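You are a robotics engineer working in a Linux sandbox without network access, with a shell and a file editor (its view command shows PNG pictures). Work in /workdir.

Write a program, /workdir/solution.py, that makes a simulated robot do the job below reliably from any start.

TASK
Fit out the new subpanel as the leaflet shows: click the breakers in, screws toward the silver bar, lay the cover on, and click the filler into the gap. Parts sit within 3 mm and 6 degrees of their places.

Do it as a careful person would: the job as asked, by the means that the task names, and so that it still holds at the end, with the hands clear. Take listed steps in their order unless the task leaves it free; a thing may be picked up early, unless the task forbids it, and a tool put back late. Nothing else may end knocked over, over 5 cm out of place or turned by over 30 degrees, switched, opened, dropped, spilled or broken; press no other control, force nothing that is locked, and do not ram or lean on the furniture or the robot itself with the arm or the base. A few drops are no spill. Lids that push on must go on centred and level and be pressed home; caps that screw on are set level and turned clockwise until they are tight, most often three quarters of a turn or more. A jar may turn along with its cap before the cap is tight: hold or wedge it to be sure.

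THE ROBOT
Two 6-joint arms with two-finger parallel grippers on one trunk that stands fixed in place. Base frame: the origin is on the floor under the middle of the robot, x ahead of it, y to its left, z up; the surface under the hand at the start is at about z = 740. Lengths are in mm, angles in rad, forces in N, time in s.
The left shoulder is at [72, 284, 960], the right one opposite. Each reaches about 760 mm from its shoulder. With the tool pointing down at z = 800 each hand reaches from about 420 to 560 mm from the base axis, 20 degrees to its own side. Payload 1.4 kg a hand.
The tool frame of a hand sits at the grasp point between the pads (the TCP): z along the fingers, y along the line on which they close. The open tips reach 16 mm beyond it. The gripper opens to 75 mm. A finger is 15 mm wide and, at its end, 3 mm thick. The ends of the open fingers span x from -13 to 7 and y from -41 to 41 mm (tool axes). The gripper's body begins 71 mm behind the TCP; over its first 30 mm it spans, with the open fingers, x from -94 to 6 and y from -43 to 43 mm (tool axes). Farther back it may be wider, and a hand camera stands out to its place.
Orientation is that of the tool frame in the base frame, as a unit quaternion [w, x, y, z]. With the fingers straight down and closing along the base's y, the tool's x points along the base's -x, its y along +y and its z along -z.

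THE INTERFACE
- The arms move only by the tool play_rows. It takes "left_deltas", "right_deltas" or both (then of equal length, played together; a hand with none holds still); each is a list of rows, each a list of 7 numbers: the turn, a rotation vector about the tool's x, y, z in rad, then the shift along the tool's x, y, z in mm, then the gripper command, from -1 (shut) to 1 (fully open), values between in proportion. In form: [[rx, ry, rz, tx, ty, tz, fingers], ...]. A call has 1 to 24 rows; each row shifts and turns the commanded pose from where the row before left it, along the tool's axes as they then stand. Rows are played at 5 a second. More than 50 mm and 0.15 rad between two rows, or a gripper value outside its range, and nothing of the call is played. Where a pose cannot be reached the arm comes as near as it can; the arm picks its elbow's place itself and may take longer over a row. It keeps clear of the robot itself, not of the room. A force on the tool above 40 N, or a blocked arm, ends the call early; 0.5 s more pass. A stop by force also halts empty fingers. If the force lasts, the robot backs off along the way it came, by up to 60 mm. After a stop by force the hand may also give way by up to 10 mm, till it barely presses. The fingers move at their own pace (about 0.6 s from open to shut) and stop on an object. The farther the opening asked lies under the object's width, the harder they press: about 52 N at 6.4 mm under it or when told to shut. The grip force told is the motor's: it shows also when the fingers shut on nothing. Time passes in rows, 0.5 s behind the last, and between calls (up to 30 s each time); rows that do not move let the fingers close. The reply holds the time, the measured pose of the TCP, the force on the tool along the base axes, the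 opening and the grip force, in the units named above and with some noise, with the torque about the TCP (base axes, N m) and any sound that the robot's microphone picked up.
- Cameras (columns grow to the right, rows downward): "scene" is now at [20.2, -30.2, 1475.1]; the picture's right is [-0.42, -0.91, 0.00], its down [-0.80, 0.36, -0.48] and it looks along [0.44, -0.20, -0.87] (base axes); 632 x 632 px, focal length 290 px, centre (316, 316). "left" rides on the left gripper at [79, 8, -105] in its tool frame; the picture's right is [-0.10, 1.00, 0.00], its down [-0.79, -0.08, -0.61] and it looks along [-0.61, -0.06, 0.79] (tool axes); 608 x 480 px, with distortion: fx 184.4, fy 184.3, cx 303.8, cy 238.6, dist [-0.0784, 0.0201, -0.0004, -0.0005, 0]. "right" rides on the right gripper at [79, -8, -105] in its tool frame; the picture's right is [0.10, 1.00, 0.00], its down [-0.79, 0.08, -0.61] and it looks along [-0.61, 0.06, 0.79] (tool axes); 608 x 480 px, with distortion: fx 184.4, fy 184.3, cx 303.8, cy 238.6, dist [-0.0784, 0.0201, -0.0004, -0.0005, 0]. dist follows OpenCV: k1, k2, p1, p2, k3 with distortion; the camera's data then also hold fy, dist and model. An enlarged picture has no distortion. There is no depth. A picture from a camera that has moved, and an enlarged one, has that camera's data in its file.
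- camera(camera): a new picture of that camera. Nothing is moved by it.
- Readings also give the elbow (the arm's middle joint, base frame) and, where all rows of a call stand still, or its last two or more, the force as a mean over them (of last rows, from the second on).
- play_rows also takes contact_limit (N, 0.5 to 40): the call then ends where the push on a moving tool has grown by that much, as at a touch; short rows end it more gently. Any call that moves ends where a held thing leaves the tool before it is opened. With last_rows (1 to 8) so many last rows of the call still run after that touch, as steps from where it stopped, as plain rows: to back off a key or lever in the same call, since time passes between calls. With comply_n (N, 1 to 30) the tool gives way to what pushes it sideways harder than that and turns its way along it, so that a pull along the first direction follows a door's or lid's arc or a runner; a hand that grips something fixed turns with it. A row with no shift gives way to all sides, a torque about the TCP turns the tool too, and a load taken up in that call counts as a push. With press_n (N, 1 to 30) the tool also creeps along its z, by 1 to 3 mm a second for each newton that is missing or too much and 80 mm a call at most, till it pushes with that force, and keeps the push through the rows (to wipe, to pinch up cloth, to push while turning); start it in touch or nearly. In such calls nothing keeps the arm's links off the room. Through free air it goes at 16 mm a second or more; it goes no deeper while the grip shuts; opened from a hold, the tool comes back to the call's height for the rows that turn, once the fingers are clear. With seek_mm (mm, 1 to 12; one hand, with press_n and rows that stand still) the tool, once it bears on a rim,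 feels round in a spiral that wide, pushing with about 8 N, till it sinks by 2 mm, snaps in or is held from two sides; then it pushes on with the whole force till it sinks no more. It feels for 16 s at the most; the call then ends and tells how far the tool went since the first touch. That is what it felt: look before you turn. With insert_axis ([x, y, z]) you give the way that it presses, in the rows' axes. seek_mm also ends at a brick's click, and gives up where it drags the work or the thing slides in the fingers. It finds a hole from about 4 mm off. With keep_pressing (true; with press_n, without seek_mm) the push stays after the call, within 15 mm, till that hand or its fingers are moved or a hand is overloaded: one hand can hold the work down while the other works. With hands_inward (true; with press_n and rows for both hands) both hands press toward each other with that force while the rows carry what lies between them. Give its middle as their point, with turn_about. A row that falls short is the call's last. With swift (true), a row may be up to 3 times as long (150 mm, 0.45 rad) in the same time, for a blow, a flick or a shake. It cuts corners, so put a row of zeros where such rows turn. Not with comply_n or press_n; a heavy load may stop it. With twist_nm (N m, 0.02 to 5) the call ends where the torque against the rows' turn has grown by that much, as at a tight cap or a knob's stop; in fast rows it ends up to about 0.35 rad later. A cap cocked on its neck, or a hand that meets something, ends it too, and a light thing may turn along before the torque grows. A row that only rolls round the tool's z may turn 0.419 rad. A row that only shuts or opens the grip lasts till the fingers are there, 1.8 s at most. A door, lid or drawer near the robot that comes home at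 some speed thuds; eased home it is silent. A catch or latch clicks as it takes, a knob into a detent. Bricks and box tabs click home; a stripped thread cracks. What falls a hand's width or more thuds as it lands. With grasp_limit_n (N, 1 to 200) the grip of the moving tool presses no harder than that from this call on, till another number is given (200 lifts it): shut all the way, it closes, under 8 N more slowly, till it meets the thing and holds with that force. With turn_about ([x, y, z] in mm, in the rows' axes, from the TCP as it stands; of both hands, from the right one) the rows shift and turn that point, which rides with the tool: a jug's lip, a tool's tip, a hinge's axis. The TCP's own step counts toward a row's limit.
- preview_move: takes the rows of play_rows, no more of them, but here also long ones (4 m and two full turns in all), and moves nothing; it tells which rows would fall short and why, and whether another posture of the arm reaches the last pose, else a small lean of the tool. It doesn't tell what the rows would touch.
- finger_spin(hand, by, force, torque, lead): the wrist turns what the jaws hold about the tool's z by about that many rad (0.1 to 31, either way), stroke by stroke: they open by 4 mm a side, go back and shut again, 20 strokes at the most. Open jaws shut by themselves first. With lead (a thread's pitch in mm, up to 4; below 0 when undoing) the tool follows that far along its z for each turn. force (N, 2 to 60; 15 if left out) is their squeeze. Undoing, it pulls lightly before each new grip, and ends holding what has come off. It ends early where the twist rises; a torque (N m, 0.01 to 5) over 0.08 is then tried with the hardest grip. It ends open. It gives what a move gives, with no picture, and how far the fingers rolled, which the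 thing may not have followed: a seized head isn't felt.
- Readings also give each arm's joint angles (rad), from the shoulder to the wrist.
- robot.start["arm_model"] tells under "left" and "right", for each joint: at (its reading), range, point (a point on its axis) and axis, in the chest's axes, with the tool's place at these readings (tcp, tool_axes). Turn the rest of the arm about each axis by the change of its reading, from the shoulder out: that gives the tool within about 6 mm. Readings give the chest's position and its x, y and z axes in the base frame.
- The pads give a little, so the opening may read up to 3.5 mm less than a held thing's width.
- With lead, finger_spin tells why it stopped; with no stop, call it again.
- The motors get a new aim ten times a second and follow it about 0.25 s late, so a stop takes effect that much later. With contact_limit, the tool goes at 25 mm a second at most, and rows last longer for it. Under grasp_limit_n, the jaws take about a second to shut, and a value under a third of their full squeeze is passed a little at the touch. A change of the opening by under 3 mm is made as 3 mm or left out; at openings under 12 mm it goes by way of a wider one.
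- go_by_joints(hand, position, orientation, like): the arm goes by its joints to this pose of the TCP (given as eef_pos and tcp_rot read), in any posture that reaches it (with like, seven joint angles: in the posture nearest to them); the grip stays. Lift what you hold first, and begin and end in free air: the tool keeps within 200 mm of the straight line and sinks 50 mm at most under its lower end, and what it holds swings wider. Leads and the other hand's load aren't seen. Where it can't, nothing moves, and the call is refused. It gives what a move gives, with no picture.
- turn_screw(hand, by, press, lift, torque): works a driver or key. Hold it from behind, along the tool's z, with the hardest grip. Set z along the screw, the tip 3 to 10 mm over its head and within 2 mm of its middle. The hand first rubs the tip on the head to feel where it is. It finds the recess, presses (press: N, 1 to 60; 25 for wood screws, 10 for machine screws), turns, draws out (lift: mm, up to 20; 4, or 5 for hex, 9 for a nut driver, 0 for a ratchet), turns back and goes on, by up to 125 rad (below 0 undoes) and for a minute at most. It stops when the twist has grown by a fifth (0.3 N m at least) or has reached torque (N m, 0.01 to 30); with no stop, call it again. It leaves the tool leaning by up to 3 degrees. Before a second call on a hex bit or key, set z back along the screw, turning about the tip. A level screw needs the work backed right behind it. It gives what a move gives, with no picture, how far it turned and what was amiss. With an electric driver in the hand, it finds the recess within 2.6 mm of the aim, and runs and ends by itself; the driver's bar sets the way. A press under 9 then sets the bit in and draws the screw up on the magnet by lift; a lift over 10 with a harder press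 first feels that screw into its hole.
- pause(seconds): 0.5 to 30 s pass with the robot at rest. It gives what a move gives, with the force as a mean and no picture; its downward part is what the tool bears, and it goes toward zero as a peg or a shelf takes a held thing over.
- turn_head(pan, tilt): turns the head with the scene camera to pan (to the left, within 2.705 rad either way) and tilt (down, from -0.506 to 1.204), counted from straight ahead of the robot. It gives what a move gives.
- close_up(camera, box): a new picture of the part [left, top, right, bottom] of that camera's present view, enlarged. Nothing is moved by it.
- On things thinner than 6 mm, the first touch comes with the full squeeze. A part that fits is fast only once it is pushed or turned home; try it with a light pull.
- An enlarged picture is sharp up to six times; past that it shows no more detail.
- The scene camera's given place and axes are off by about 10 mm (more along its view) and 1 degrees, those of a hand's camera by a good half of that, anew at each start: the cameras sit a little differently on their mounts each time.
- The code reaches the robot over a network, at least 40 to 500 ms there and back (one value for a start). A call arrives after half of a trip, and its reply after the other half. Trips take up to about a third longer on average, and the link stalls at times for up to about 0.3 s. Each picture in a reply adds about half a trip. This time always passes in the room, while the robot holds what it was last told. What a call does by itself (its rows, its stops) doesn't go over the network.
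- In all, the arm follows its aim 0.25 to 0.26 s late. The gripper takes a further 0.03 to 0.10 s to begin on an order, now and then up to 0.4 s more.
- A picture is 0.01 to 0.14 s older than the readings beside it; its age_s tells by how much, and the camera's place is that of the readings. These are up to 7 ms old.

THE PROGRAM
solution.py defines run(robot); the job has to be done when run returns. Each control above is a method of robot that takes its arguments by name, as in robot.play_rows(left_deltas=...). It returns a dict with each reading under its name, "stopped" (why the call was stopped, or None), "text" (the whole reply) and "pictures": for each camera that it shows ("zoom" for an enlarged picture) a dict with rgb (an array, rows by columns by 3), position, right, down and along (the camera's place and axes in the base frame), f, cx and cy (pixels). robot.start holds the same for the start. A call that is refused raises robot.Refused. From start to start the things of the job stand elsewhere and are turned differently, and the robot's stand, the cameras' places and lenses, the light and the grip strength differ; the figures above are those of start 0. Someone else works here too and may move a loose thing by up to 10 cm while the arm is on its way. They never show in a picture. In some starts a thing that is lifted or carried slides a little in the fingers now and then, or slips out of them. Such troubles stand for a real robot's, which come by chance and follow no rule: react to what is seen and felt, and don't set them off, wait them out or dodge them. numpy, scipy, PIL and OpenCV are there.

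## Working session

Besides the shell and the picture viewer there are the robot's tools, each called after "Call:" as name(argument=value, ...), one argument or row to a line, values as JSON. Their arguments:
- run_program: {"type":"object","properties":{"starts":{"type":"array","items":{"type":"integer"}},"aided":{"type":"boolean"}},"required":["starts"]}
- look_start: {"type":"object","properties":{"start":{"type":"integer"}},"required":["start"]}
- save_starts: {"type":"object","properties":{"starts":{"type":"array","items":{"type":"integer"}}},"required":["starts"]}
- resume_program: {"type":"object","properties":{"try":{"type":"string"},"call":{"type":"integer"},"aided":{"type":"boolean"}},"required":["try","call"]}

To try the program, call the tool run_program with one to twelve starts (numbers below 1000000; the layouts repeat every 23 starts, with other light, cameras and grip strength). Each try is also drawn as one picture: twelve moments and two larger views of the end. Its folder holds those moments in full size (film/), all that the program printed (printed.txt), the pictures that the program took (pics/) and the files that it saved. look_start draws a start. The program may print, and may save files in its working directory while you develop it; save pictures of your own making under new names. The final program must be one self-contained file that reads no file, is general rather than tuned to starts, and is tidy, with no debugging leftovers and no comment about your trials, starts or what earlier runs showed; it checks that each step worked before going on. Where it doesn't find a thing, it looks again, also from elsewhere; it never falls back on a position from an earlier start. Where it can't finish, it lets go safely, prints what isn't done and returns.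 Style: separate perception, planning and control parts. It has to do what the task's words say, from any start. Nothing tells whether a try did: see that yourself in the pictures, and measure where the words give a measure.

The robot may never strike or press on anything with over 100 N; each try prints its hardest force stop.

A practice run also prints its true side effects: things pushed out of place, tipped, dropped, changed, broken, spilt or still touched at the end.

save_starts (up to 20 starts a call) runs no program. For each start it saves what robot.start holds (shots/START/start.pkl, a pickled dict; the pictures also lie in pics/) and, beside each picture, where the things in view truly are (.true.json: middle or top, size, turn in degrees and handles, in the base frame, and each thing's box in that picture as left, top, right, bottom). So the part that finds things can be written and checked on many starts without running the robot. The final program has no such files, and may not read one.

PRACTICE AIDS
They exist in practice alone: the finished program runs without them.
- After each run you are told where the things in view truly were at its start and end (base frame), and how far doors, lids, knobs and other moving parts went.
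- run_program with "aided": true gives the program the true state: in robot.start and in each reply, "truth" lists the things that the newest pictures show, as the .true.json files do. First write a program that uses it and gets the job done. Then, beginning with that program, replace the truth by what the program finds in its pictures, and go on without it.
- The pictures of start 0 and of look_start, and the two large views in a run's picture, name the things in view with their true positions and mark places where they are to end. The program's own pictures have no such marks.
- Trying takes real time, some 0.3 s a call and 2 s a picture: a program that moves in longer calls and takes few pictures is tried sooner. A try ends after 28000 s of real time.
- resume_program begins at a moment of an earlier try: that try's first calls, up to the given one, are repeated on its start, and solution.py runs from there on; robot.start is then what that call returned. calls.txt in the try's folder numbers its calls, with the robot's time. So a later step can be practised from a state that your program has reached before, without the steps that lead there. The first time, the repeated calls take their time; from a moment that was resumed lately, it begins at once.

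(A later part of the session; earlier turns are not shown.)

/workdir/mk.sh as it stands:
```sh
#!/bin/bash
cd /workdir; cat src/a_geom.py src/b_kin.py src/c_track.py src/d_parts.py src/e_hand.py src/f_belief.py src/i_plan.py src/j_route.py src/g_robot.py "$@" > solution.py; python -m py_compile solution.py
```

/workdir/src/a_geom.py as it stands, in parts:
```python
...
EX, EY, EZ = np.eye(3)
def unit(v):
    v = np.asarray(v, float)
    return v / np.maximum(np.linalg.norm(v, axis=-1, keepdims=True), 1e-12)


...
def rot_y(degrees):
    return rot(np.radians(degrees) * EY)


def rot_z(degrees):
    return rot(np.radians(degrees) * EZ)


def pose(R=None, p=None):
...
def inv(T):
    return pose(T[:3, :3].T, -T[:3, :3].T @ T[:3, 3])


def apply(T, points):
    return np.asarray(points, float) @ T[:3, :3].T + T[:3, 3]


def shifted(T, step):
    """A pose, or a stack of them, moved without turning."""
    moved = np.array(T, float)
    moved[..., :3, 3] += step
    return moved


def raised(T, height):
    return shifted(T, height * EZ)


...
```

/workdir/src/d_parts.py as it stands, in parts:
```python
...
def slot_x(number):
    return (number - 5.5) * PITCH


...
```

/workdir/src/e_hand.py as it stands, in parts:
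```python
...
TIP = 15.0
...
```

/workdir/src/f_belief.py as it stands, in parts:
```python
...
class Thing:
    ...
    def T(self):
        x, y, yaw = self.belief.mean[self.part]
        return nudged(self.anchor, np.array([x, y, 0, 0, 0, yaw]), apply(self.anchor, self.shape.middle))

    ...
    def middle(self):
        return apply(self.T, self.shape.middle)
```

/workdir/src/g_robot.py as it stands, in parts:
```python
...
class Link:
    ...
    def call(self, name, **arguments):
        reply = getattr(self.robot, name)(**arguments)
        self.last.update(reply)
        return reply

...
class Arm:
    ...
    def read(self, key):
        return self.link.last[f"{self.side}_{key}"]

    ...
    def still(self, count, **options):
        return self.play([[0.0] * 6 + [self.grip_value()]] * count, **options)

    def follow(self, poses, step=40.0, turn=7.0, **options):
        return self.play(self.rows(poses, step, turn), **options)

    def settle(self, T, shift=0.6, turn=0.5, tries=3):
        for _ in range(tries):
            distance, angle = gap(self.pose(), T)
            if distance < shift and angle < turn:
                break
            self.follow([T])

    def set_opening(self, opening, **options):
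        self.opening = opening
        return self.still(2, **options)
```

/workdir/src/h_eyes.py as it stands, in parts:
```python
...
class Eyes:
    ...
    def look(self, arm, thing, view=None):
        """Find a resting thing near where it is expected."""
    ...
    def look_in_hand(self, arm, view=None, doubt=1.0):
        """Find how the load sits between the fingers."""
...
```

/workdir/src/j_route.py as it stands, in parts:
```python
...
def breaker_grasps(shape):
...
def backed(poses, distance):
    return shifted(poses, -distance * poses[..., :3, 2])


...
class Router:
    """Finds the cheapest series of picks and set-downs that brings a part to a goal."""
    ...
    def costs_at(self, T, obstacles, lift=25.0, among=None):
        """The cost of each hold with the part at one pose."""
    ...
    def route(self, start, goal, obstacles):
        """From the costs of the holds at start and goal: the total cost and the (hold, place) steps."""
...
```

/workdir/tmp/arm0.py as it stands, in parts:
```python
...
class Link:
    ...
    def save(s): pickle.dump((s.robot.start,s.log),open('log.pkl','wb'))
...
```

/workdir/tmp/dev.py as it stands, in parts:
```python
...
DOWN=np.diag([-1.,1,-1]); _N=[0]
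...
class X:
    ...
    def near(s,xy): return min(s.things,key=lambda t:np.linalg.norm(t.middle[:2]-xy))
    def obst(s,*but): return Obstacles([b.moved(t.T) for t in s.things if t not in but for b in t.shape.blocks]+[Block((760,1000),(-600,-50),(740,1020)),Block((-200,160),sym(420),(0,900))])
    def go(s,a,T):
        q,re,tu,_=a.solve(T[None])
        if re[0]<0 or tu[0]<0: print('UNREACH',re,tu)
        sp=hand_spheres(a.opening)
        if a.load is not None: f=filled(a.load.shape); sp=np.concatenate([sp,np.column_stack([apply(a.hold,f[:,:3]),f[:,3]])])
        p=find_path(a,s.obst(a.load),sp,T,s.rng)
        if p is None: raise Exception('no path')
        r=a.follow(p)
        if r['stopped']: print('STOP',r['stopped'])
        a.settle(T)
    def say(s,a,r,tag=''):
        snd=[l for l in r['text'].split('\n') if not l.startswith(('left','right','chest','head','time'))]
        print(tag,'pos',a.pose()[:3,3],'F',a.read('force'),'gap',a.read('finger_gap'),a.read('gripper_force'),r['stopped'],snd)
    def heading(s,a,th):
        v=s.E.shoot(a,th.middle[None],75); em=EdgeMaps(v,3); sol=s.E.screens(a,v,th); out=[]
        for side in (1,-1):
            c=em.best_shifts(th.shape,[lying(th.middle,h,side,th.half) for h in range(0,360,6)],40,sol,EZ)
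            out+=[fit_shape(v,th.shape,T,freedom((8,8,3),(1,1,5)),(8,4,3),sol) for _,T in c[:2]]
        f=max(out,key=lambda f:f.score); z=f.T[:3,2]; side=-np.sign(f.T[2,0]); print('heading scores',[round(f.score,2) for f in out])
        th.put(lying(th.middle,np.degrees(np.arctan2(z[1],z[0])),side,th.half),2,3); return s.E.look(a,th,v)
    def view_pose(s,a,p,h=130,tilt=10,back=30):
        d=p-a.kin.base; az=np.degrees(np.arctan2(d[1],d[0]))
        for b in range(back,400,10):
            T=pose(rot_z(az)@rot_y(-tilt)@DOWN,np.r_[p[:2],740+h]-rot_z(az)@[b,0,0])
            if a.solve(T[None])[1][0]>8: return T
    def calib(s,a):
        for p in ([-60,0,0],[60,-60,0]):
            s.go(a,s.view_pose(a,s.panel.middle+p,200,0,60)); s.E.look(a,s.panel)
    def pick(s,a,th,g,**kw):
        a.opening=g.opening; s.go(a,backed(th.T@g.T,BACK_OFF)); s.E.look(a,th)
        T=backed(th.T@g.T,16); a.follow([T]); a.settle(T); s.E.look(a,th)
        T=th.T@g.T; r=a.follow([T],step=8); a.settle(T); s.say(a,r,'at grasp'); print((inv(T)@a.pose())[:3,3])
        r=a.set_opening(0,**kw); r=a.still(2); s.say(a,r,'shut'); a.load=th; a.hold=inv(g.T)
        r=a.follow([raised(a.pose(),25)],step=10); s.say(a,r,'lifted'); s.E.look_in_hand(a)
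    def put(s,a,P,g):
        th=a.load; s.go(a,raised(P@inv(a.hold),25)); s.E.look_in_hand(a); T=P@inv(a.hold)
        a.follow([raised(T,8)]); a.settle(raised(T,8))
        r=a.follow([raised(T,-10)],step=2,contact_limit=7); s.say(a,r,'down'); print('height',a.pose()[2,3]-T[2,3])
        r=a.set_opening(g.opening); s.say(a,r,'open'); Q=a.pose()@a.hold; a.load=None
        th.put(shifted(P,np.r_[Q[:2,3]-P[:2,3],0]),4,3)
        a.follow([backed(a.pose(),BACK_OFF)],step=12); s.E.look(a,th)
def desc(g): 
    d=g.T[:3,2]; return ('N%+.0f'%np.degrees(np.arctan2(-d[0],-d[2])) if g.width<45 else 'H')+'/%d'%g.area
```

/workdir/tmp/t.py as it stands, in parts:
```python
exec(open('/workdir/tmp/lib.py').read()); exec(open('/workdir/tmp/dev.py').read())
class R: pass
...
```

```bash
cd /workdir; head -60 runs/011_start8/printed.txt | cut -c1-190; cat > m.py <<'E'
import sys,glob
from PIL import Image
run=glob.glob(f'/workdir/runs/{sys.argv[1]}*')[0]; cols=int(sys.argv[2]); W=int(sys.argv[3]); ids=[]
for a in sys.argv[4:]:
    if '-' in a: x,y=a.split('-'); ids+=range(int(x),int(y)+1)
    else: ids.append(int(a))
ims=[Image.open(f'{run}/n{i:03d}.jpg') for i in ids]; H=int(W*480/608)
M=Image.new('RGB',(W*min(cols,len(ims)),H*((len(ims)+cols-1)//cols)))
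for k,i in enumerate(ims): M.paste(i.resize((W,H),Image.LANCZOS),((k%cols)*W,(k//cols)*H))
M.save('/workdir/tmp/a.png')
E
python m.py 011 4 450 7-12 16-18 24 26 27
```

```text
mount True [-3.82  1.    1.19]
mount True [ 0.78 -1.98  3.2 ]
#1 look right panel doubt 20.4 step 1.4 score 0.83 sup 566
#2 look right panel doubt 4.1 step 0.8 score 0.84 sup 664
heading scores [np.float64(0.62), np.float64(0.47), np.float64(0.7), np.float64(0.7)]
#3 look right fifteen doubt 5.6 step 2.9 score 0.70 sup 109
heading scores [np.float64(0.63), np.float64(0.63), np.float64(0.63), np.float64(0.6)]
#4 look right twenty doubt 3.8 step 1.1 score 0.63 sup 95
heading scores [np.float64(0.64), np.float64(0.64), np.float64(0.73), np.float64(0.6)]
#5 look right fifteen doubt 3.7 step 2.2 score 0.72 sup 109
heading scores [np.float64(0.63), np.float64(0.63), np.float64(0.73), np.float64(0.73)]
#6 look right fifteen doubt 3.4 step 1.6 score 0.72 sup 109
2.96 [('H/133', ([465.0, -560.0], 'lie')), ('N+45/171', ([510.0, -560.0], 'up')), ('N+12/141', None)]
#7 look right fifteen doubt 2.9 step 1.2 score 0.81 sup 102
#8 look right fifteen doubt 1.2 step 0.8 score 0.81 sup 87
at grasp pos [ 407.94 -518.52  763.58] F [0.7, -1.1, -0.6] gap 67.9 0.0 None []
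[-1.1  -1.13 -1.38]
shut pos [ 407.47 -517.93  762.47] F [-2.9, 0.3, 0.8] gap 51.4 49.7 None []
lifted pos [ 406.86 -517.44  785.98] F [-0.1, 0.3, -2.5] gap 51.4 50.3 None []
#9 hand right fifteen moved [ 1.53  0.03  0.44  0.12  0.18 -0.47] score 0.88 sup 43
#10 hand right fifteen moved [ 0.08 -0.04 -0.06  0.04  0.04  0.  ] score 0.90 sup 44
down pos [ 497.77 -537.11  763.77] F [2.5, -2.2, 0.6] gap 51.4 50.6 stopped in row 6 (right hand): the force on the tool changed by as much as was asked; the commanded pose now lies on the r
height 1.1818227494424036
open pos [ 498.77 -537.22  764.43] F [-1.7, 0.7, -0.1] gap 68.6 0.1 None []
#11 look right fifteen doubt 5.2 step 0.8 score 0.84 sup 106
1.40 [('N+45/171', ([510.0, -560.0], 'up')), ('N+12/141', None)]
#12 look right fifteen doubt 3.8 step 1.6 score 0.78 sup 102
#13 look right fifteen doubt 1.2 step 0.9 score 0.72 sup 82
at grasp pos [ 441.59 -540.45  758.34] F [2.7, -2.6, -2.6] gap 57.4 0.1 None []
[1.56 0.48 0.42]
shut pos [ 442.   -540.72  758.32] F [-0.9, -0.3, 0.2] gap 41.3 50.2 None []
lifted pos [ 439.44 -538.9   780.25] F [0.5, -0.2, -3.7] gap 41.3 49.9 None []
#14 hand right fifteen moved [-0.73 -0.11  0.1  -0.28  0.03 -0.32] score 0.78 sup 60
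#15 hand right fifteen moved [-0.31  0.06  0.69  0.03  1.72  0.08] score 0.78 sup 59
down pos [ 511.41 -551.85  812.38] F [-2.2, 1.0, 0.2] gap 41.3 50.0 stopped in row 2 (right hand): the force on the tool changed by as much as was asked; the commanded pose now lies on the r
height 5.283039663112845
open pos [ 511.56 -553.54  812.42] F [4.0, 0.1, -1.1] gap 58.4 0.1 None []
#16 look right fifteen doubt 5.2 step 1.4 score 0.71 sup 87
0.00 [('N+12/141', None)]
#17 look right fifteen doubt 2.6 step 1.6 score 0.78 sup 112
#18 look right fifteen doubt 1.0 step 1.0 score 0.76 sup 111
at grasp pos [ 511.82 -554.19  808.36] F [1.5, -0.3, 0.3] gap 58.4 0.1 None []
[ 0.25 -0.42 -0.02]
shut pos [ 510.81 -553.99  807.49] F [-1.0, 0.9, -0.6] gap 41.3 49.8 None []
lifted pos [ 510.24 -553.13  830.94] F [-0.4, 0.0, -4.3] gap 41.3 49.8 None []
#19 hand right fifteen moved [ 0.93 -0.02 -0.82  0.17 -0.07  0.13] score 0.79 sup 104
#20 look right panel doubt 3.7 step 1.4 score 0.84 sup 444
#21 hand right fifteen moved [-0.49  0.19  4.87  0.06 -2.43  0.02] score 0.66 sup 87
#22 look right panel doubt 1.4 step 0.8 score 0.83 sup 444
#23 hand right fifteen moved [-0.09 -0.01  0.14  0.    0.04  0.07] score 0.69 sup 89
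#24 look right panel doubt 1.3 step 1.1 score 0.82 sup 427
h 18.0 rel [-0.96 -0.31 18.68] pos [ 336.34 -188.84  847.7 ] F [0.9, 0.1, -0.6] gap 41.3 50.1 None []
h 16.5 rel [-1.11  0.51 16.03] pos [ 335.7  -188.06  845.09] F [2.3, 0.3, -0.4] gap 41.3 50.5 None []
h 15.0 rel [ 1.67  0.14 15.08] pos [ 338.38 -188.36  844.15] F [0.0, -0.4, -0.6] gap 41.3 49.8 None []
h 13.5 rel [-0.84 -0.06 12.92] pos [ 336.05 -188.93  841.98] F [2.5, 1.2, -2.3] gap 41.3 49.9 None []
h 12.0 rel [-0.59  0.   12.45] pos [ 336.01 -188.85  841.53] F [-1.7, -0.4, -1.7] gap 41.3 50.2 None []
h 10.5 rel [ 0.15  0.41 10.59] pos [ 336.83 -188.06  839.67] F [-3.0, -0.9, -1.3] gap 41.3 49.6 None []
h 9.0 rel [0.19 0.14 9.41] pos [ 336.92 -188.64  838.48] F [2.5, 1.1, -1.3] gap 41.3 49.9 None []
h 7.5 rel [-0.12  0.28  7.01] pos [ 336.6  -188.54  836.09] F [-2.5, -1.9, -0.6] gap 41.3 50.3 None []
h 6.0 rel [ 0.18 -0.56  6.05] pos [ 337.09 -188.74  835.11] F [-4.5, -2.1, -1.7] gap 41.3 49.8 None []
```

View /workdir/tmp/a.png

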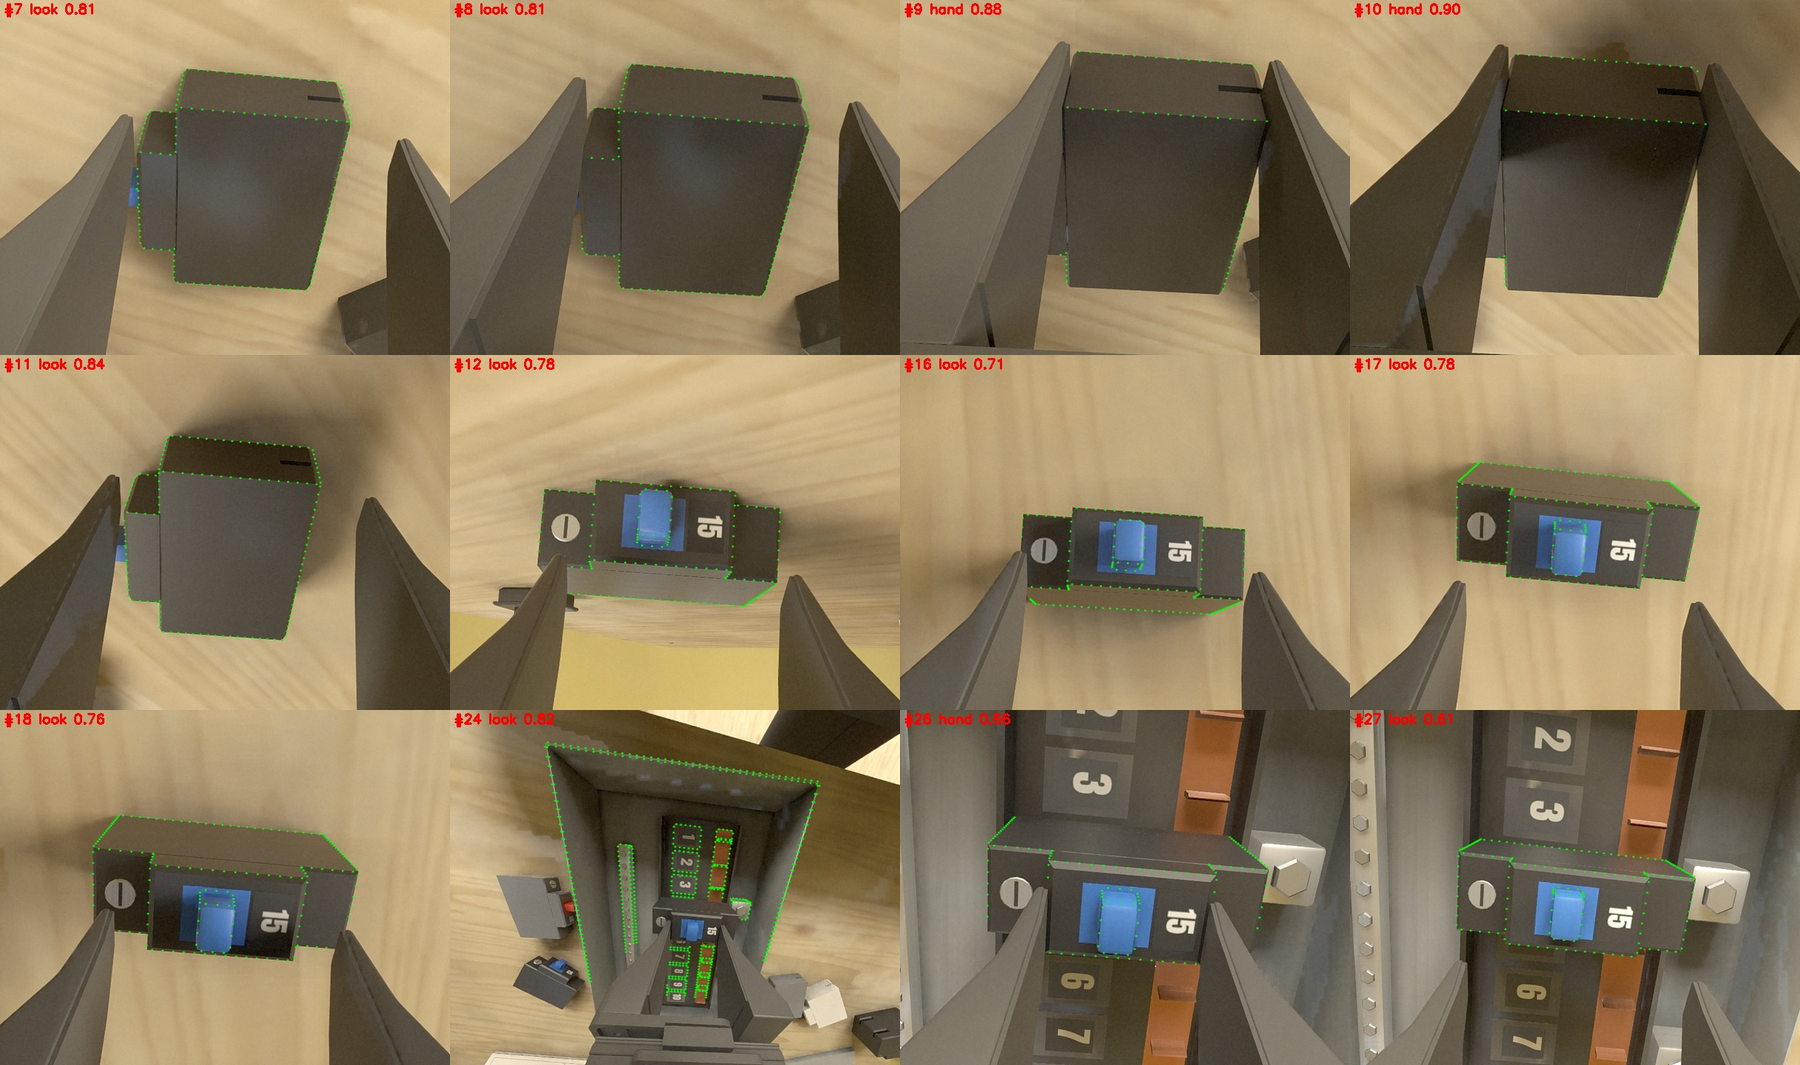

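```bash
cd /workdir; python - <<'E'
s=open('tmp/dev.py').read()
s=s.replace("print(tag,'pos',a.pose()[:3,3],'F',a.read('force'),'gap',a.read('finger_gap'),a.read('gripper_force'),r['stopped'],snd)","print(tag,'pos',a.pose()[:3,3].round(1),'F',a.read('force'),'gap',a.read('finger_gap'),(r['stopped'] or '')[:18],[l[:150] for l in snd if 'stopped in' not in l])")
s=s.replace("contact_limit=7","contact_limit=11")
open('tmp/dev.py','w').write(s)
E
cat > tmp/p.py <<'E'
def run(robot):
    x=X(robot); a=x.A['right']; l=x.A['left']; E=x.E; pan=x.panel
    x.go(l,pose(rot_z(30)@DOWN,[300,450,950])); x.calib(a)
    for xy in ([297,-602],[482,-383],[449,-513],[367,-375]):
        th=x.near(xy); x.go(a,x.view_pose(a,th.middle,130,0,40)); x.heading(a,th)
    th=x.near([482,-383])
    spots=[(u,v) for u in range(285,561,45) for v in range(-650,-300,45)]
    Ro=Router([a],th.shape,breaker_grasps(th.shape),True,spots)
    seat=lambda: pan.T@pose(None,[slot_x(4),15,16.5])
    while True:
        obs=x.obst(th); c,st=Ro.route(Ro.costs_at(th.T,obs),Ro.costs_at(seat(),obs,80),obs)
        print('%.2f'%c,[(desc(g),None if p is None else (apply(p,th.shape.middle)[:2].round().tolist(),'up' if p[2,2]>.9 else 'lie')) for (_,g),p in st])
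        (_,g),P=st[0]; x.pick(a,th,g)
        if P is None: break
        x.put(a,P,g)
    tool=lambda h,dx=0,dy=0,yaw=0: seat()@pose(rot_z(yaw),[dx,dy,h])@inv(a.hold)
    x.go(a,tool(80))
    for h in (45,20):
        v=E.look(a,pan); E.look_in_hand(a); a.follow([tool(h)]); a.settle(tool(h))
    for dx,dy,yaw in ((1.5,0,0),(-2.5,0,0),(4,0,0),(-7,0,0),(0,2,0),(0,-3.5,0),(0,5,0),(0,0,5)):
        a.follow([tool(18,dx,dy,yaw)]); E.look(a,pan); a.settle(tool(18,dx,dy,yaw),.4,.3); r0=(inv(seat())@a.pose()@a.hold)[:3,3]
        r=a.follow([tool(-3,dx,dy,yaw)],step=2,contact_limit=10); E.look(a,pan); E.look_in_hand(a)
        x.say(a,r,'TEST %s %s -> %s'%((dx,dy,yaw),r0,(inv(seat())@a.pose()@a.hold)[:3,3]))
        a.follow([raised(a.pose(),18)],step=5)
    a.settle(tool(18)); a.follow([tool(1)],step=3)
    down=(a.pose()[:3,:3].T@-EZ).tolist()
    for n in (6,10,14,18,24,30):
        r=a.still(4,press_n=n,insert_axis=down); x.say(a,r,'TEST press %d %s'%(n,(inv(seat())@a.pose()@a.hold)[:3,3]))
        if 'heard' in r['text']: break
    E.look(a,pan); E.look_in_hand(a)
    for h in (0,1,2,3,4):
        a.follow([tool(h)]); r=a.still(3); x.say(a,r,'TEST pull %d %s'%(h,(inv(seat())@a.pose()@a.hold)[:3,3]))
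    a.follow([tool(0)])
    a.set_opening(g.opening); a.load=None; th.put(seat(),1,1); a.follow([backed(a.pose(),50)],step=12); E.look(a,th)
    x.go(a,pose(rot_z(-40)@DOWN,[300,-500,950]))
    a=l; cov=x.cover
    for back in (220,200): x.go(a,x.view_pose(a,cov.middle,150,35,back)); E.look(a,cov)
    u=unit((cov.middle-a.kin.base)*[1,1,0]); az=np.degrees(np.arctan2(u[1],u[0])); R=rot_z(az)@rot_y(-40)@DOWN
    p=cov.middle-u*80; p[2]=749.5; T=pose(R,p-R@[3,0,TIP]); a.set_opening(0); x.go(a,raised(T,20)); E.look(a,cov)
    r=a.follow([raised(T,-8)],step=2,contact_limit=8); x.say(a,r,'TEST touch cover %.1f'%(a.pose()[2,3]-T[2,3])); down=(a.pose()[:3,:3].T@-EZ).tolist()
    for n in (5,10):
        r=a.follow([shifted(a.pose(),-u*20)],step=4,press_n=n,insert_axis=down); x.say(a,r,'TEST drag %d'%n)
        print('TEST',[t['centre'] for t in x.L.call('camera',camera='left')['truth'] if 'cover' in t['name']])
    a.follow([raised(a.pose(),40)])
E
./mk.sh src/h_eyes.py tmp/dev.py tmp/p.py
```

```text
(no output)
```

Call:
run_program(
  starts=[8],
  aided=true,
)

```text
start 8: the program ran to its end; ended at 242 s after 232 calls; force stops 0; side effects: none; picture: runs/012_start8/film.png
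truly, at the start (base frame, mm): new subpanel middle [370.0, -201.0, 774.0], turned 5.0 degrees; subpanel cover middle [737.0, 116.0, 750.0], turned 117.0 degrees; double breaker middle [504.0, 211.0, 765.0], turned 52.0 degrees; twenty amp breaker middle [461.0, -16.0, 752.0], turned -45.0 degrees; fifteen amp breaker middle [482.0, -383.0, 752.0], turned 178.0 degrees; ground fault breaker middle [470.0, 60.0, 752.0], turned -21.0 degrees; twenty amp breaker middle [602.0, -258.0, 752.0], turned -110.0 degrees; fifteen amp breaker middle [449.0, -513.0, 752.0], turned -41.0 degrees; fifteen amp breaker middle [297.0, -602.0, 752.0], turned 172.0 degrees; twenty amp breaker middle [367.0, -375.0, 752.0], turned 125.0 degrees; filler plate middle [553.0, -729.0, 750.0], turned -21.0 degrees
truly, at the end (base frame, mm): new subpanel middle [370.0, -201.0, 774.0], turned 5.0 degrees; subpanel cover middle [737.0, 116.0, 750.0], turned 117.0 degrees; double breaker middle [504.0, 211.0, 765.0], turned 52.0 degrees; twenty amp breaker middle [461.0, -16.0, 752.0], turned -45.0 degrees; fifteen amp breaker middle [482.0, -386.0, 752.0], turned 177.0 degrees; ground fault breaker middle [470.0, 60.0, 752.0], turned -21.0 degrees; twenty amp breaker middle [602.0, -258.0, 752.0], turned -110.0 degrees; fifteen amp breaker middle [459.0, -517.0, 752.0], turned -50.0 degrees; fifteen amp breaker middle [297.0, -602.0, 752.0], turned 172.0 degrees; twenty amp breaker middle [367.0, -375.0, 752.0], turned 125.0 degrees; filler plate middle [553.0, -729.0, 750.0], turned -21.0 degrees
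-0.48  0.63  2.09  0.83  0.3   0.29] score 0.19 sup 19
TEST (0, -3.5, 0) [ 0.08 -3.36 18.22] -> [-0.64 -4.01 -1.63] pos [ 334.6 -192.4  823.2] F [3.4, 0.8, 0.5] gap 0.0  []
#42 look right panel doubt 1.2 step 1.2 score 0.81 sup 375
#43 look right panel doubt 1.2 step 0.7 score 0.81 sup 352
#44 hand right fifteen moved [ 3.39  0.56 -1.29 -0.   -1.43  0.03] score 0.29 sup 30
TEST (0, 5, 0) [ 0.51  4.92 18.06] -> [-1.13  5.14 -2.77] pos [ 333.9 -183.3  822. ] F [0.7, 0.1, 0.1] gap 0.0  []
#45 look right panel doubt 1.3 step 1.0 score 0.81 sup 379
#46 look right panel doubt 1.2 step 0.9 score 0.82 sup 353
#47 hand right fifteen moved [ 0.42  0.19 -1.31 -0.51  0.46 -0.35] score 0.16 sup 17
TEST (0, 0, 5) [ 0.83  0.38 18.29] -> [ 0.57  0.9  -1.65] pos [ 335.3 -187.3  823.1] F [-0.1, 0.1, 1.7] gap 0.0  []
TEST press 6 [ 0.12  0.44 -9.35] pos [ 335.2 -188.3  815.4] F [-3.0, -1.3, 0.8] gap 0.0  []
TEST press 10 [  1.1    0.98 -25.93] pos [ 336.  -187.7  798.8] F [-1.0, -0.5, 1.5] gap 0.0  []
TEST press 14 [  1.79   1.67 -49.21] pos [ 336.6 -187.   775.6] F [0.1, -0.7, 1.4] gap 0.0  []
TEST press 18 [  0.57   2.09 -57.1 ] pos [ 336.2 -186.6  767.6] F [3.8, 0.1, 20.5] gap 0.0  []
TEST press 24 [ -1.79   1.67 -57.77] pos [ 334.3 -187.1  766.9] F [4.3, 0.3, 26.0] gap 0.0  []
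TEST press 30 [ -2.61   1.78 -58.91] pos [ 333.9 -187.2  765.7] F [9.1, 0.8, 30.0] gap 0.0  []
#48 look right panel doubt 1.7 step 3.5 score 0.82 sup 308
#49 hand right fifteen moved [ 2.73 -0.02  2.26  0.02 -0.21  0.17] score 0.17 sup 7
TEST pull 0 [  2.43   0.81 -14.98] pos [ 335.7 -187.6  809.9] F [1.9, -0.4, -1.4] gap 0.0  []
TEST pull 1 [0.89 0.2  1.4 ] pos [ 335.5 -188.1  826.2] F [-2.1, -0.8, -0.9] gap 0.0  []
TEST pull 2 [ 0.88 -0.16  1.73] pos [ 335.5 -188.4  826.5] F [1.8, 1.2, -1.8] gap 0.0  []
TEST pull 3 [-0.34 -0.08  2.99] pos [ 334.7 -188.6  827.8] F [0.2, 0.3, -0.2] gap 0.0  []
TEST pull 4 [-0.16  0.26  3.26] pos [ 334.7 -188.2  828. ] F [1.0, -0.1, -1.1] gap 0.0  []
#50 look right fifteen doubt 2.6 step 1.0 score 0.21 sup 24
#51 look left cover doubt 24.0 step 2.1 score 0.63 sup 446
#52 look left cover doubt 1.5 step 2.3 score 0.57 sup 477
#53 look left cover doubt 3.5 step 1.0 score 0.60 sup 318
TEST touch cover 17.5 pos [654.9 138.  780.4] F [0.7, -0.2, -0.4] gap 0.0 stopped in row 3 ( []
TEST drag 5 pos [638.8 142.4 766.7] F [3.9, -1.3, 0.3] gap 0.0  []
TEST [[737.0, 116.0, 750.0]]
TEST drag 10 pos [637.4 142.4 773.2] F [6.2, -2.8, 15.0] gap 0.0  []
TEST [[737.0, 116.0, 750.0]]
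```

```bash
cd /workdir; grep -E "TEST|hand|height|N[-+]" runs/012_start8/printed.txt | cut -c1-260 | grep -v "hand right fifteen moved \[.0\.[0-4]. .0\.[0-4]. .0\.[0-4]"
```

```text
3.44 [('H/254', ([420.0, -650.0], 'lie')), ('N+45/171', ([555.0, -425.0], 'up')), ('N-0/139', None)]
STOP stopped in row 1 (right hand): the held thing left the tool; the commanded pose is now the measured one
height -6.520836609686626
1.72 [('N+52/166', ([510.0, -380.0], 'up')), ('N+12/141', None)]
#14 hand right fifteen moved [-0.86 -0.15  0.62  0.27  1.07  0.38] score 0.09 sup 9
#15 hand right fifteen moved [-2.11  0.02 -1.84  0.2   0.6   0.05] score 0.05 sup 4
height 0.7680599960704058
0.00 [('N+12/141', None)]
#19 hand right fifteen moved [ 0.97  0.39  0.8  -0.24 -1.18 -0.32] score 0.12 sup 16
#21 hand right fifteen moved [-0.78 -0.75 -1.12  0.58 -3.72 -0.41] score 0.16 sup 20
#23 hand right fifteen moved [-0.71  0.   -1.27 -0.86 -0.18 -0.17] score 0.15 sup 20
#26 hand right fifteen moved [-1.13 -0.09  0.67  0.32  1.72 -0.25] score 0.20 sup 21
TEST (1.5, 0, 0) [ 1.76  0.08 17.95] -> [ 1.08  0.3  -2.69] pos [ 336.5 -188.   822.1] F [0.1, 0.4, 1.3] gap 0.0  []
#29 hand right fifteen moved [ 0.73  0.09  1.51 -0.05 -2.99  0.31] score 0.18 sup 18
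TEST (-2.5, 0, 0) [-1.56 -0.32 18.43] -> [-2.74 -0.18 -1.77] pos [ 332.7 -188.8  823. ] F [-2.5, -0.6, 1.1] gap 0.0  []
#32 hand right fifteen moved [ 0.72  0.5   1.19  0.26  0.74 -0.42] score 0.20 sup 21
TEST (4, 0, 0) [ 3.83  0.26 17.74] -> [ 4.1  -0.61 -2.25] pos [ 339.3 -188.8  822.5] F [0.2, 0.0, 1.0] gap 0.0  []
#35 hand right fifteen moved [-1.4   0.05 -0.85 -0.33  0.34 -0.57] score 0.19 sup 19
TEST (-7, 0, 0) [-6.91 -0.09 18.18] -> [-8.07  0.53 -1.54] pos [ 327.1 -188.7  823.2] F [0.0, -0.3, 0.3] gap 0.0  []
#38 hand right fifteen moved [-1.9   0.25 -0.8  -0.63  1.15 -0.2 ] score 0.23 sup 21
TEST (0, 2, 0) [ 0.39  1.78 18.27] -> [-0.62  1.95 -3.43] pos [ 334.3 -186.4  821.3] F [0.1, -0.1, 0.6] gap 0.0  []
#41 hand right fifteen moved [-0.48  0.63  2.09  0.83  0.3   0.29] score 0.19 sup 19
TEST (0, -3.5, 0) [ 0.08 -3.36 18.22] -> [-0.64 -4.01 -1.63] pos [ 334.6 -192.4  823.2] F [3.4, 0.8, 0.5] gap 0.0  []
#44 hand right fifteen moved [ 3.39  0.56 -1.29 -0.   -1.43  0.03] score 0.29 sup 30
TEST (0, 5, 0) [ 0.51  4.92 18.06] -> [-1.13  5.14 -2.77] pos [ 333.9 -183.3  822. ] F [0.7, 0.1, 0.1] gap 0.0  []
#47 hand right fifteen moved [ 0.42  0.19 -1.31 -0.51  0.46 -0.35] score 0.16 sup 17
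TEST (0, 0, 5) [ 0.83  0.38 18.29] -> [ 0.57  0.9  -1.65] pos [ 335.3 -187.3  823.1] F [-0.1, 0.1, 1.7] gap 0.0  []
TEST press 6 [ 0.12  0.44 -9.35] pos [ 335.2 -188.3  815.4] F [-3.0, -1.3, 0.8] gap 0.0  []
TEST press 10 [  1.1    0.98 -25.93] pos [ 336.  -187.7  798.8] F [-1.0, -0.5, 1.5] gap 0.0  []
TEST press 14 [  1.79   1.67 -49.21] pos [ 336.6 -187.   775.6] F [0.1, -0.7, 1.4] gap 0.0  []
TEST press 18 [  0.57   2.09 -57.1 ] pos [ 336.2 -186.6  767.6] F [3.8, 0.1, 20.5] gap 0.0  []
TEST press 24 [ -1.79   1.67 -57.77] pos [ 334.3 -187.1  766.9] F [4.3, 0.3, 26.0] gap 0.0  []
TEST press 30 [ -2.61   1.78 -58.91] pos [ 333.9 -187.2  765.7] F [9.1, 0.8, 30.0] gap 0.0  []
#49 hand right fifteen moved [ 2.73 -0.02  2.26  0.02 -0.21  0.17] score 0.17 sup 7
TEST pull 0 [  2.43   0.81 -14.98] pos [ 335.7 -187.6  809.9] F [1.9, -0.4, -1.4] gap 0.0  []
TEST pull 1 [0.89 0.2  1.4 ] pos [ 335.5 -188.1  826.2] F [-2.1, -0.8, -0.9] gap 0.0  []
TEST pull 2 [ 0.88 -0.16  1.73] pos [ 335.5 -188.4  826.5] F [1.8, 1.2, -1.8] gap 0.0  []
TEST pull 3 [-0.34 -0.08  2.99] pos [ 334.7 -188.6  827.8] F [0.2, 0.3, -0.2] gap 0.0  []
TEST pull 4 [-0.16  0.26  3.26] pos [ 334.7 -188.2  828. ] F [1.0, -0.1, -1.1] gap 0.0  []
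TEST touch cover 17.5 pos [654.9 138.  780.4] F [0.7, -0.2, -0.4] gap 0.0 stopped in row 3 ( []
TEST drag 5 pos [638.8 142.4 766.7] F [3.9, -1.3, 0.3] gap 0.0  []
TEST [[737.0, 116.0, 750.0]]
TEST drag 10 pos [637.4 142.4 773.2] F [6.2, -2.8, 15.0] gap 0.0  []
TEST [[737.0, 116.0, 750.0]]
```

```bash
cd /workdir; sed -n 11,30p runs/012_start8/printed.txt | cut -c1-220; python m.py 012 4 450 5 7 8 9 10 51 52 53; grep -n "" runs/012_start8/calls.txt | sed -n 38,52p | cut -c1-200
```

```text
heading scores [np.float64(0.64), np.float64(0.61), np.float64(0.63), np.float64(0.61)]
#6 look right twenty doubt 3.7 step 1.1 score 0.63 sup 96
3.44 [('H/254', ([420.0, -650.0], 'lie')), ('N+45/171', ([555.0, -425.0], 'up')), ('N-0/139', None)]
#7 look right fifteen doubt 3.5 step 0.8 score 0.74 sup 98
#8 look right fifteen doubt 1.2 step 1.0 score 0.70 sup 94
at grasp pos [ 478.5 -414.8  762.8] F [-2.1, 1.2, 0.6] gap 67.9  []
[ 0.25  0.56 -0.6 ]
shut pos [ 477.3 -414.3  762.2] F [-0.5, -0.2, 0.3] gap 51.4  []
lifted pos [ 477.9 -414.3  786.4] F [6.3, -1.9, -3.3] gap 51.4  []
#9 hand right fifteen moved [ 0.3   0.18 -0.2  -0.63 -0.14  0.08] score 0.66 sup 84
STOP stopped in row 1 (right hand): the held thing left the tool; the commanded pose is now the measured one
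#10 hand right fifteen moved [ 0.18 -0.01 -0.16  0.02  0.1   0.07] score 0.01 sup 1
down pos [ 399.2 -673.9  755.5] F [-1.7, 1.4, 5.3] gap 0.0  []
height -6.520836609686626
open pos [ 384.1 -648.3  759.3] F [-3.0, 2.0, 12.7] gap 67.2  []
#11 look right fifteen doubt 5.2 step 0.4 score 0.03 sup 4
1.72 [('N+52/166', ([510.0, -380.0], 'up')), ('N+12/141', None)]
#12 look right fifteen doubt 5.4 step 0.5 score 0.02 sup 2
#13 look right fifteen doubt 5.4 step 0.7 score 0.07 sup 8
at grasp pos [ 390.3 -597.2  760.3] F [-0.4, 0.8, -1.9] gap 58.1  []
38:38 40.4 s play_rows
39:39 41.2 s play_rows
40:40 41.3 s close_up
41:41 42.7 s play_rows
42:42 43.5 s play_rows
43:43 44.3 s play_rows
44:44 45.1 s play_rows
45:45 46.3 s play_rows
46:46 47.3 s play_rows
47:47 48.5 s play_rows
48:48 48.6 s close_up
49:49 49.9 s play_rows
50:50 51.9 s play_rows
51:51 52.6 s play_rows
52:52 53.5 s play_rows
```

View /workdir/tmp/a.png

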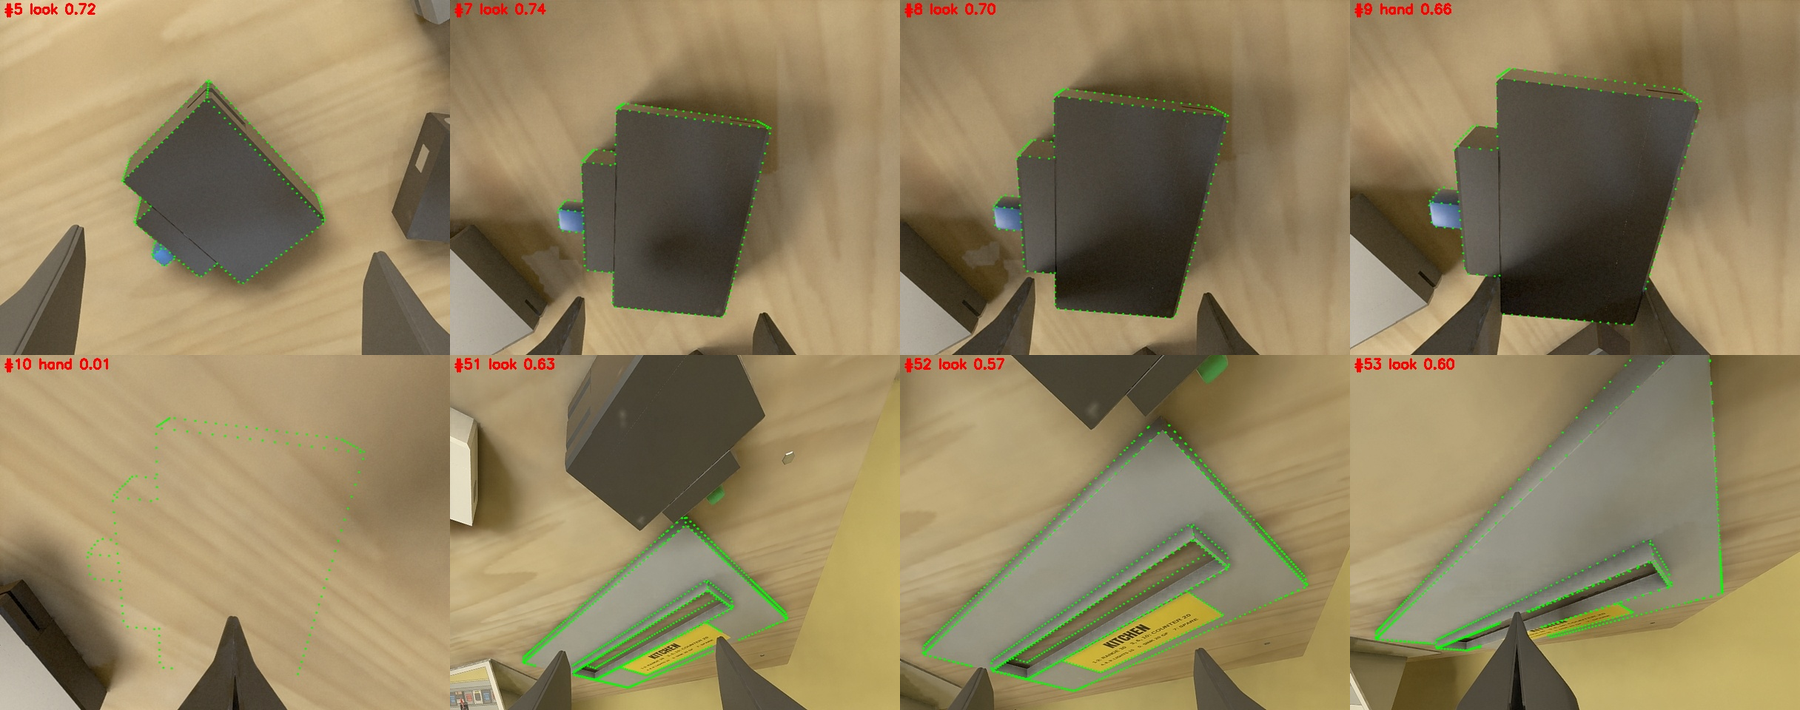

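```bash
cd /workdir; python - <<'E'
s=open('tmp/p.py').read()
s=s.replace('''    for xy in ([297,-602],[482,-383],[449,-513],[367,-375]):
        th=x.near(xy); x.go(a,x.view_pose(a,th.middle,130,0,40)); x.heading(a,th)
    th=x.near([482,-383])
''','''    mine=sorted([t for t in x.things if t.kind in('fifteen','twenty') and t.middle[1]<-300],key=lambda t:-np.linalg.norm(t.middle[:2]-[60,-300]))
    for th in mine:
        x.go(a,x.view_pose(a,th.middle,130,10,40)); x.heading(a,th)
    th=mine[-2]
''').replace("        if P is None: break\n        x.put(a,P,g)","        if P is None: break\n        x.put(a,P,g)\n        assert a.read('finger_gap')>5")
old=s[s.index("    r=a.follow([raised(T,-8)]"):]
s=s.replace(old,'''    where=lambda: [(t['centre'],t['yaw']) for t in x.L.call('camera',camera='left')['truth'] if 'cover' in t['name']]
    a.follow([raised(T,3)]); a.settle(raised(T,3))
    for k in range(3):
        a.follow([raised(a.pose(),-4)],step=2); r=a.still(3); x.say(a,r,'TEST touch cover %.1f'%(a.pose()[2,3]-T[2,3]))
        r=a.follow([shifted(a.pose(),-u*30)],step=4); x.say(a,r,'TEST drag %s'%where())
    a.follow([raised(a.pose(),40)])
''')
open('tmp/p.py','w').write(s)
s=open('tmp/dev.py').read()
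s=s.replace("        if r['stopped']: print('STOP',r['stopped'])","        if r['stopped']: raise Exception(r['stopped'])")
open('tmp/dev.py','w').write(s)
E
./mk.sh src/h_eyes.py tmp/dev.py tmp/p.py
```

```text
(no output)
```

Call:
run_program(
  starts=[10],
  aided=true,
)

```text
start 10: the program ran to its end; ended at 291 s after 222 calls; force stops 0; side effects: none; picture: runs/013_start10/film.png
truly, at the start (base frame, mm): new subpanel middle [422.0, -249.0, 774.0], turned -7.0 degrees; subpanel cover middle [725.0, 192.0, 750.0], turned 83.0 degrees; double breaker middle [463.0, 292.0, 765.0], turned -141.0 degrees; twenty amp breaker middle [287.0, 135.0, 752.0], turned 68.0 degrees; fifteen amp breaker middle [566.0, -585.0, 752.0], turned 175.0 degrees; ground fault breaker middle [507.0, 29.0, 752.0], turned 157.0 degrees; twenty amp breaker middle [289.0, -64.0, 752.0], turned -92.0 degrees; fifteen amp breaker middle [319.0, -440.0, 752.0], turned 132.0 degrees; fifteen amp breaker middle [427.0, -651.0, 752.0], turned -33.0 degrees; twenty amp breaker middle [456.0, -462.0, 752.0], turned -132.0 degrees; filler plate middle [562.0, -414.0, 750.0], turned 39.0 degrees
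truly, at the end (base frame, mm): new subpanel middle [422.0, -249.0, 774.0], turned -7.0 degrees; subpanel cover middle [722.0, 193.0, 750.0], turned 83.0 degrees; double breaker middle [460.0, 296.0, 765.0], turned -146.0 degrees; twenty amp breaker middle [287.0, 135.0, 752.0], turned 68.0 degrees; fifteen amp breaker middle [566.0, -585.0, 752.0], turned 175.0 degrees; ground fault breaker middle [507.0, 29.0, 752.0], turned 157.0 degrees; twenty amp breaker middle [289.0, -64.0, 752.0], turned -92.0 degrees; fifteen amp breaker middle [319.0, -440.0, 752.0], turned 132.0 degrees; fifteen amp breaker middle [427.0, -651.0, 752.0], turned -33.0 degrees; twenty amp breaker middle [386.0, -229.0, 794.0], turned -7.0 degrees; filler plate middle [562.0, -414.0, 750.0], turned 39.0 degrees
0.8 step 0.5 score 0.80 sup 321
#39 hand right twenty moved [ 0.08 -0.03 -0.12 -0.01 -0.34 -0.03] score 0.69 sup 88
TEST (0, 5, 0) [ 0.19  5.05 17.99] -> [-0.22  4.96 10.95] pos [ 388.5 -223.9  836.6] F [-0.6, -0.5, 0.8] gap 41.2 stopped in row 7 ( []
#40 look right panel doubt 1.3 step 0.5 score 0.82 sup 347
#41 look right panel doubt 1.0 step 0.3 score 0.80 sup 326
#42 hand right twenty moved [ 0.03 -0.02 -0.08 -0.09 -0.06  0.02] score 0.69 sup 88
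TEST (0, 0, 5) [-0.79  0.15 17.8 ] -> [2.26 1.2  7.54] pos [ 390.  -228.3  833.1] F [1.1, 1.8, 1.7] gap 41.2 stopped in row 9 ( []
TEST press 6 [-0.46  0.08 -0.08] pos [ 388.3 -228.5  825.5] F [0.5, -0.8, 6.4] gap 41.2  []
TEST press 10 [-0.56  0.21 -0.57] pos [ 388.2 -228.5  825. ] F [-0.3, -1.6, 8.5] gap 41.2  []
TEST press 14 [-0.65  0.62 -1.07] pos [ 388.2 -228.4  824.5] F [4.5, -2.1, 14.7] gap 41.2  []
TEST press 18 [-1.08  0.66 -1.53] pos [ 388.  -228.3  824. ] F [1.6, -2.4, 17.2] gap 41.2  []
TEST press 24 [-2.52  0.21 -2.61] pos [ 386.7 -228.6  822.9] F [1.0, -1.4, 23.1] gap 41.2  []
TEST press 30 [-5.32 -0.86 -4.4 ] pos [ 384.4 -229.2  821.1] F [-0.3, -2.3, 26.9] gap 41.2  []
#43 look right panel doubt 1.1 step 4.4 score 0.79 sup 308
#44 hand right twenty moved [-0.18  0.03  0.16 -0.42 -1.23 -0.  ] score 0.67 sup 67
TEST pull 0 [ 0.01  0.25 -0.4 ] pos [ 388.7 -228.7  825.3] F [1.0, -3.4, 25.0] gap 41.2  []
TEST pull 1 [-0.13  0.27 -0.22] pos [ 388.6 -228.5  825.5] F [3.5, -3.0, 23.5] gap 41.2  []
TEST pull 2 [1.12 0.53 0.45] pos [ 389.3 -228.5  826.1] F [3.9, -3.4, 19.9] gap 41.2  []
TEST pull 3 [1.42 0.44 0.84] pos [ 389.3 -228.6  826.5] F [4.1, -2.0, 17.6] gap 41.2  []
TEST pull 4 [1.57 0.42 1.42] pos [ 389.8 -228.7  827.1] F [-2.4, -2.9, 8.5] gap 41.2  []
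#45 look right twenty doubt 2.2 step 2.4 score 0.71 sup 110
#46 look left cover doubt 24.0 step 1.2 score 0.67 sup 446
#47 look left cover doubt 1.8 step 0.4 score 0.65 sup 462
#48 look left cover doubt 3.5 step 1.0 score 0.68 sup 355
TEST touch cover 2.9 pos [640.7 206.  765.8] F [-5.3, -0.3, 7.3] gap 0.0  []
TEST drag [([723.0, 192.0, 750.0], 83.0)] pos [619.6 209.2 767.1] F [4.6, -1.2, 1.5] gap 0.0  []
TEST touch cover 2.7 pos [619.2 209.6 765.6] F [-2.4, -0.2, 7.0] gap 0.0  []
TEST drag [([722.0, 193.0, 750.0], 83.0)] pos [582.  216.  756.8] F [3.4, -1.1, -0.8] gap 0.0  []
TEST touch cover -7.3 pos [581.4 215.8 755.6] F [-1.2, 0.3, 5.4] gap 0.0  []
TEST drag [([722.0, 193.0, 750.0], 83.0)] pos [557.3 219.1 756.5] F [5.4, -1.3, 0.2] gap 0.0  []
```

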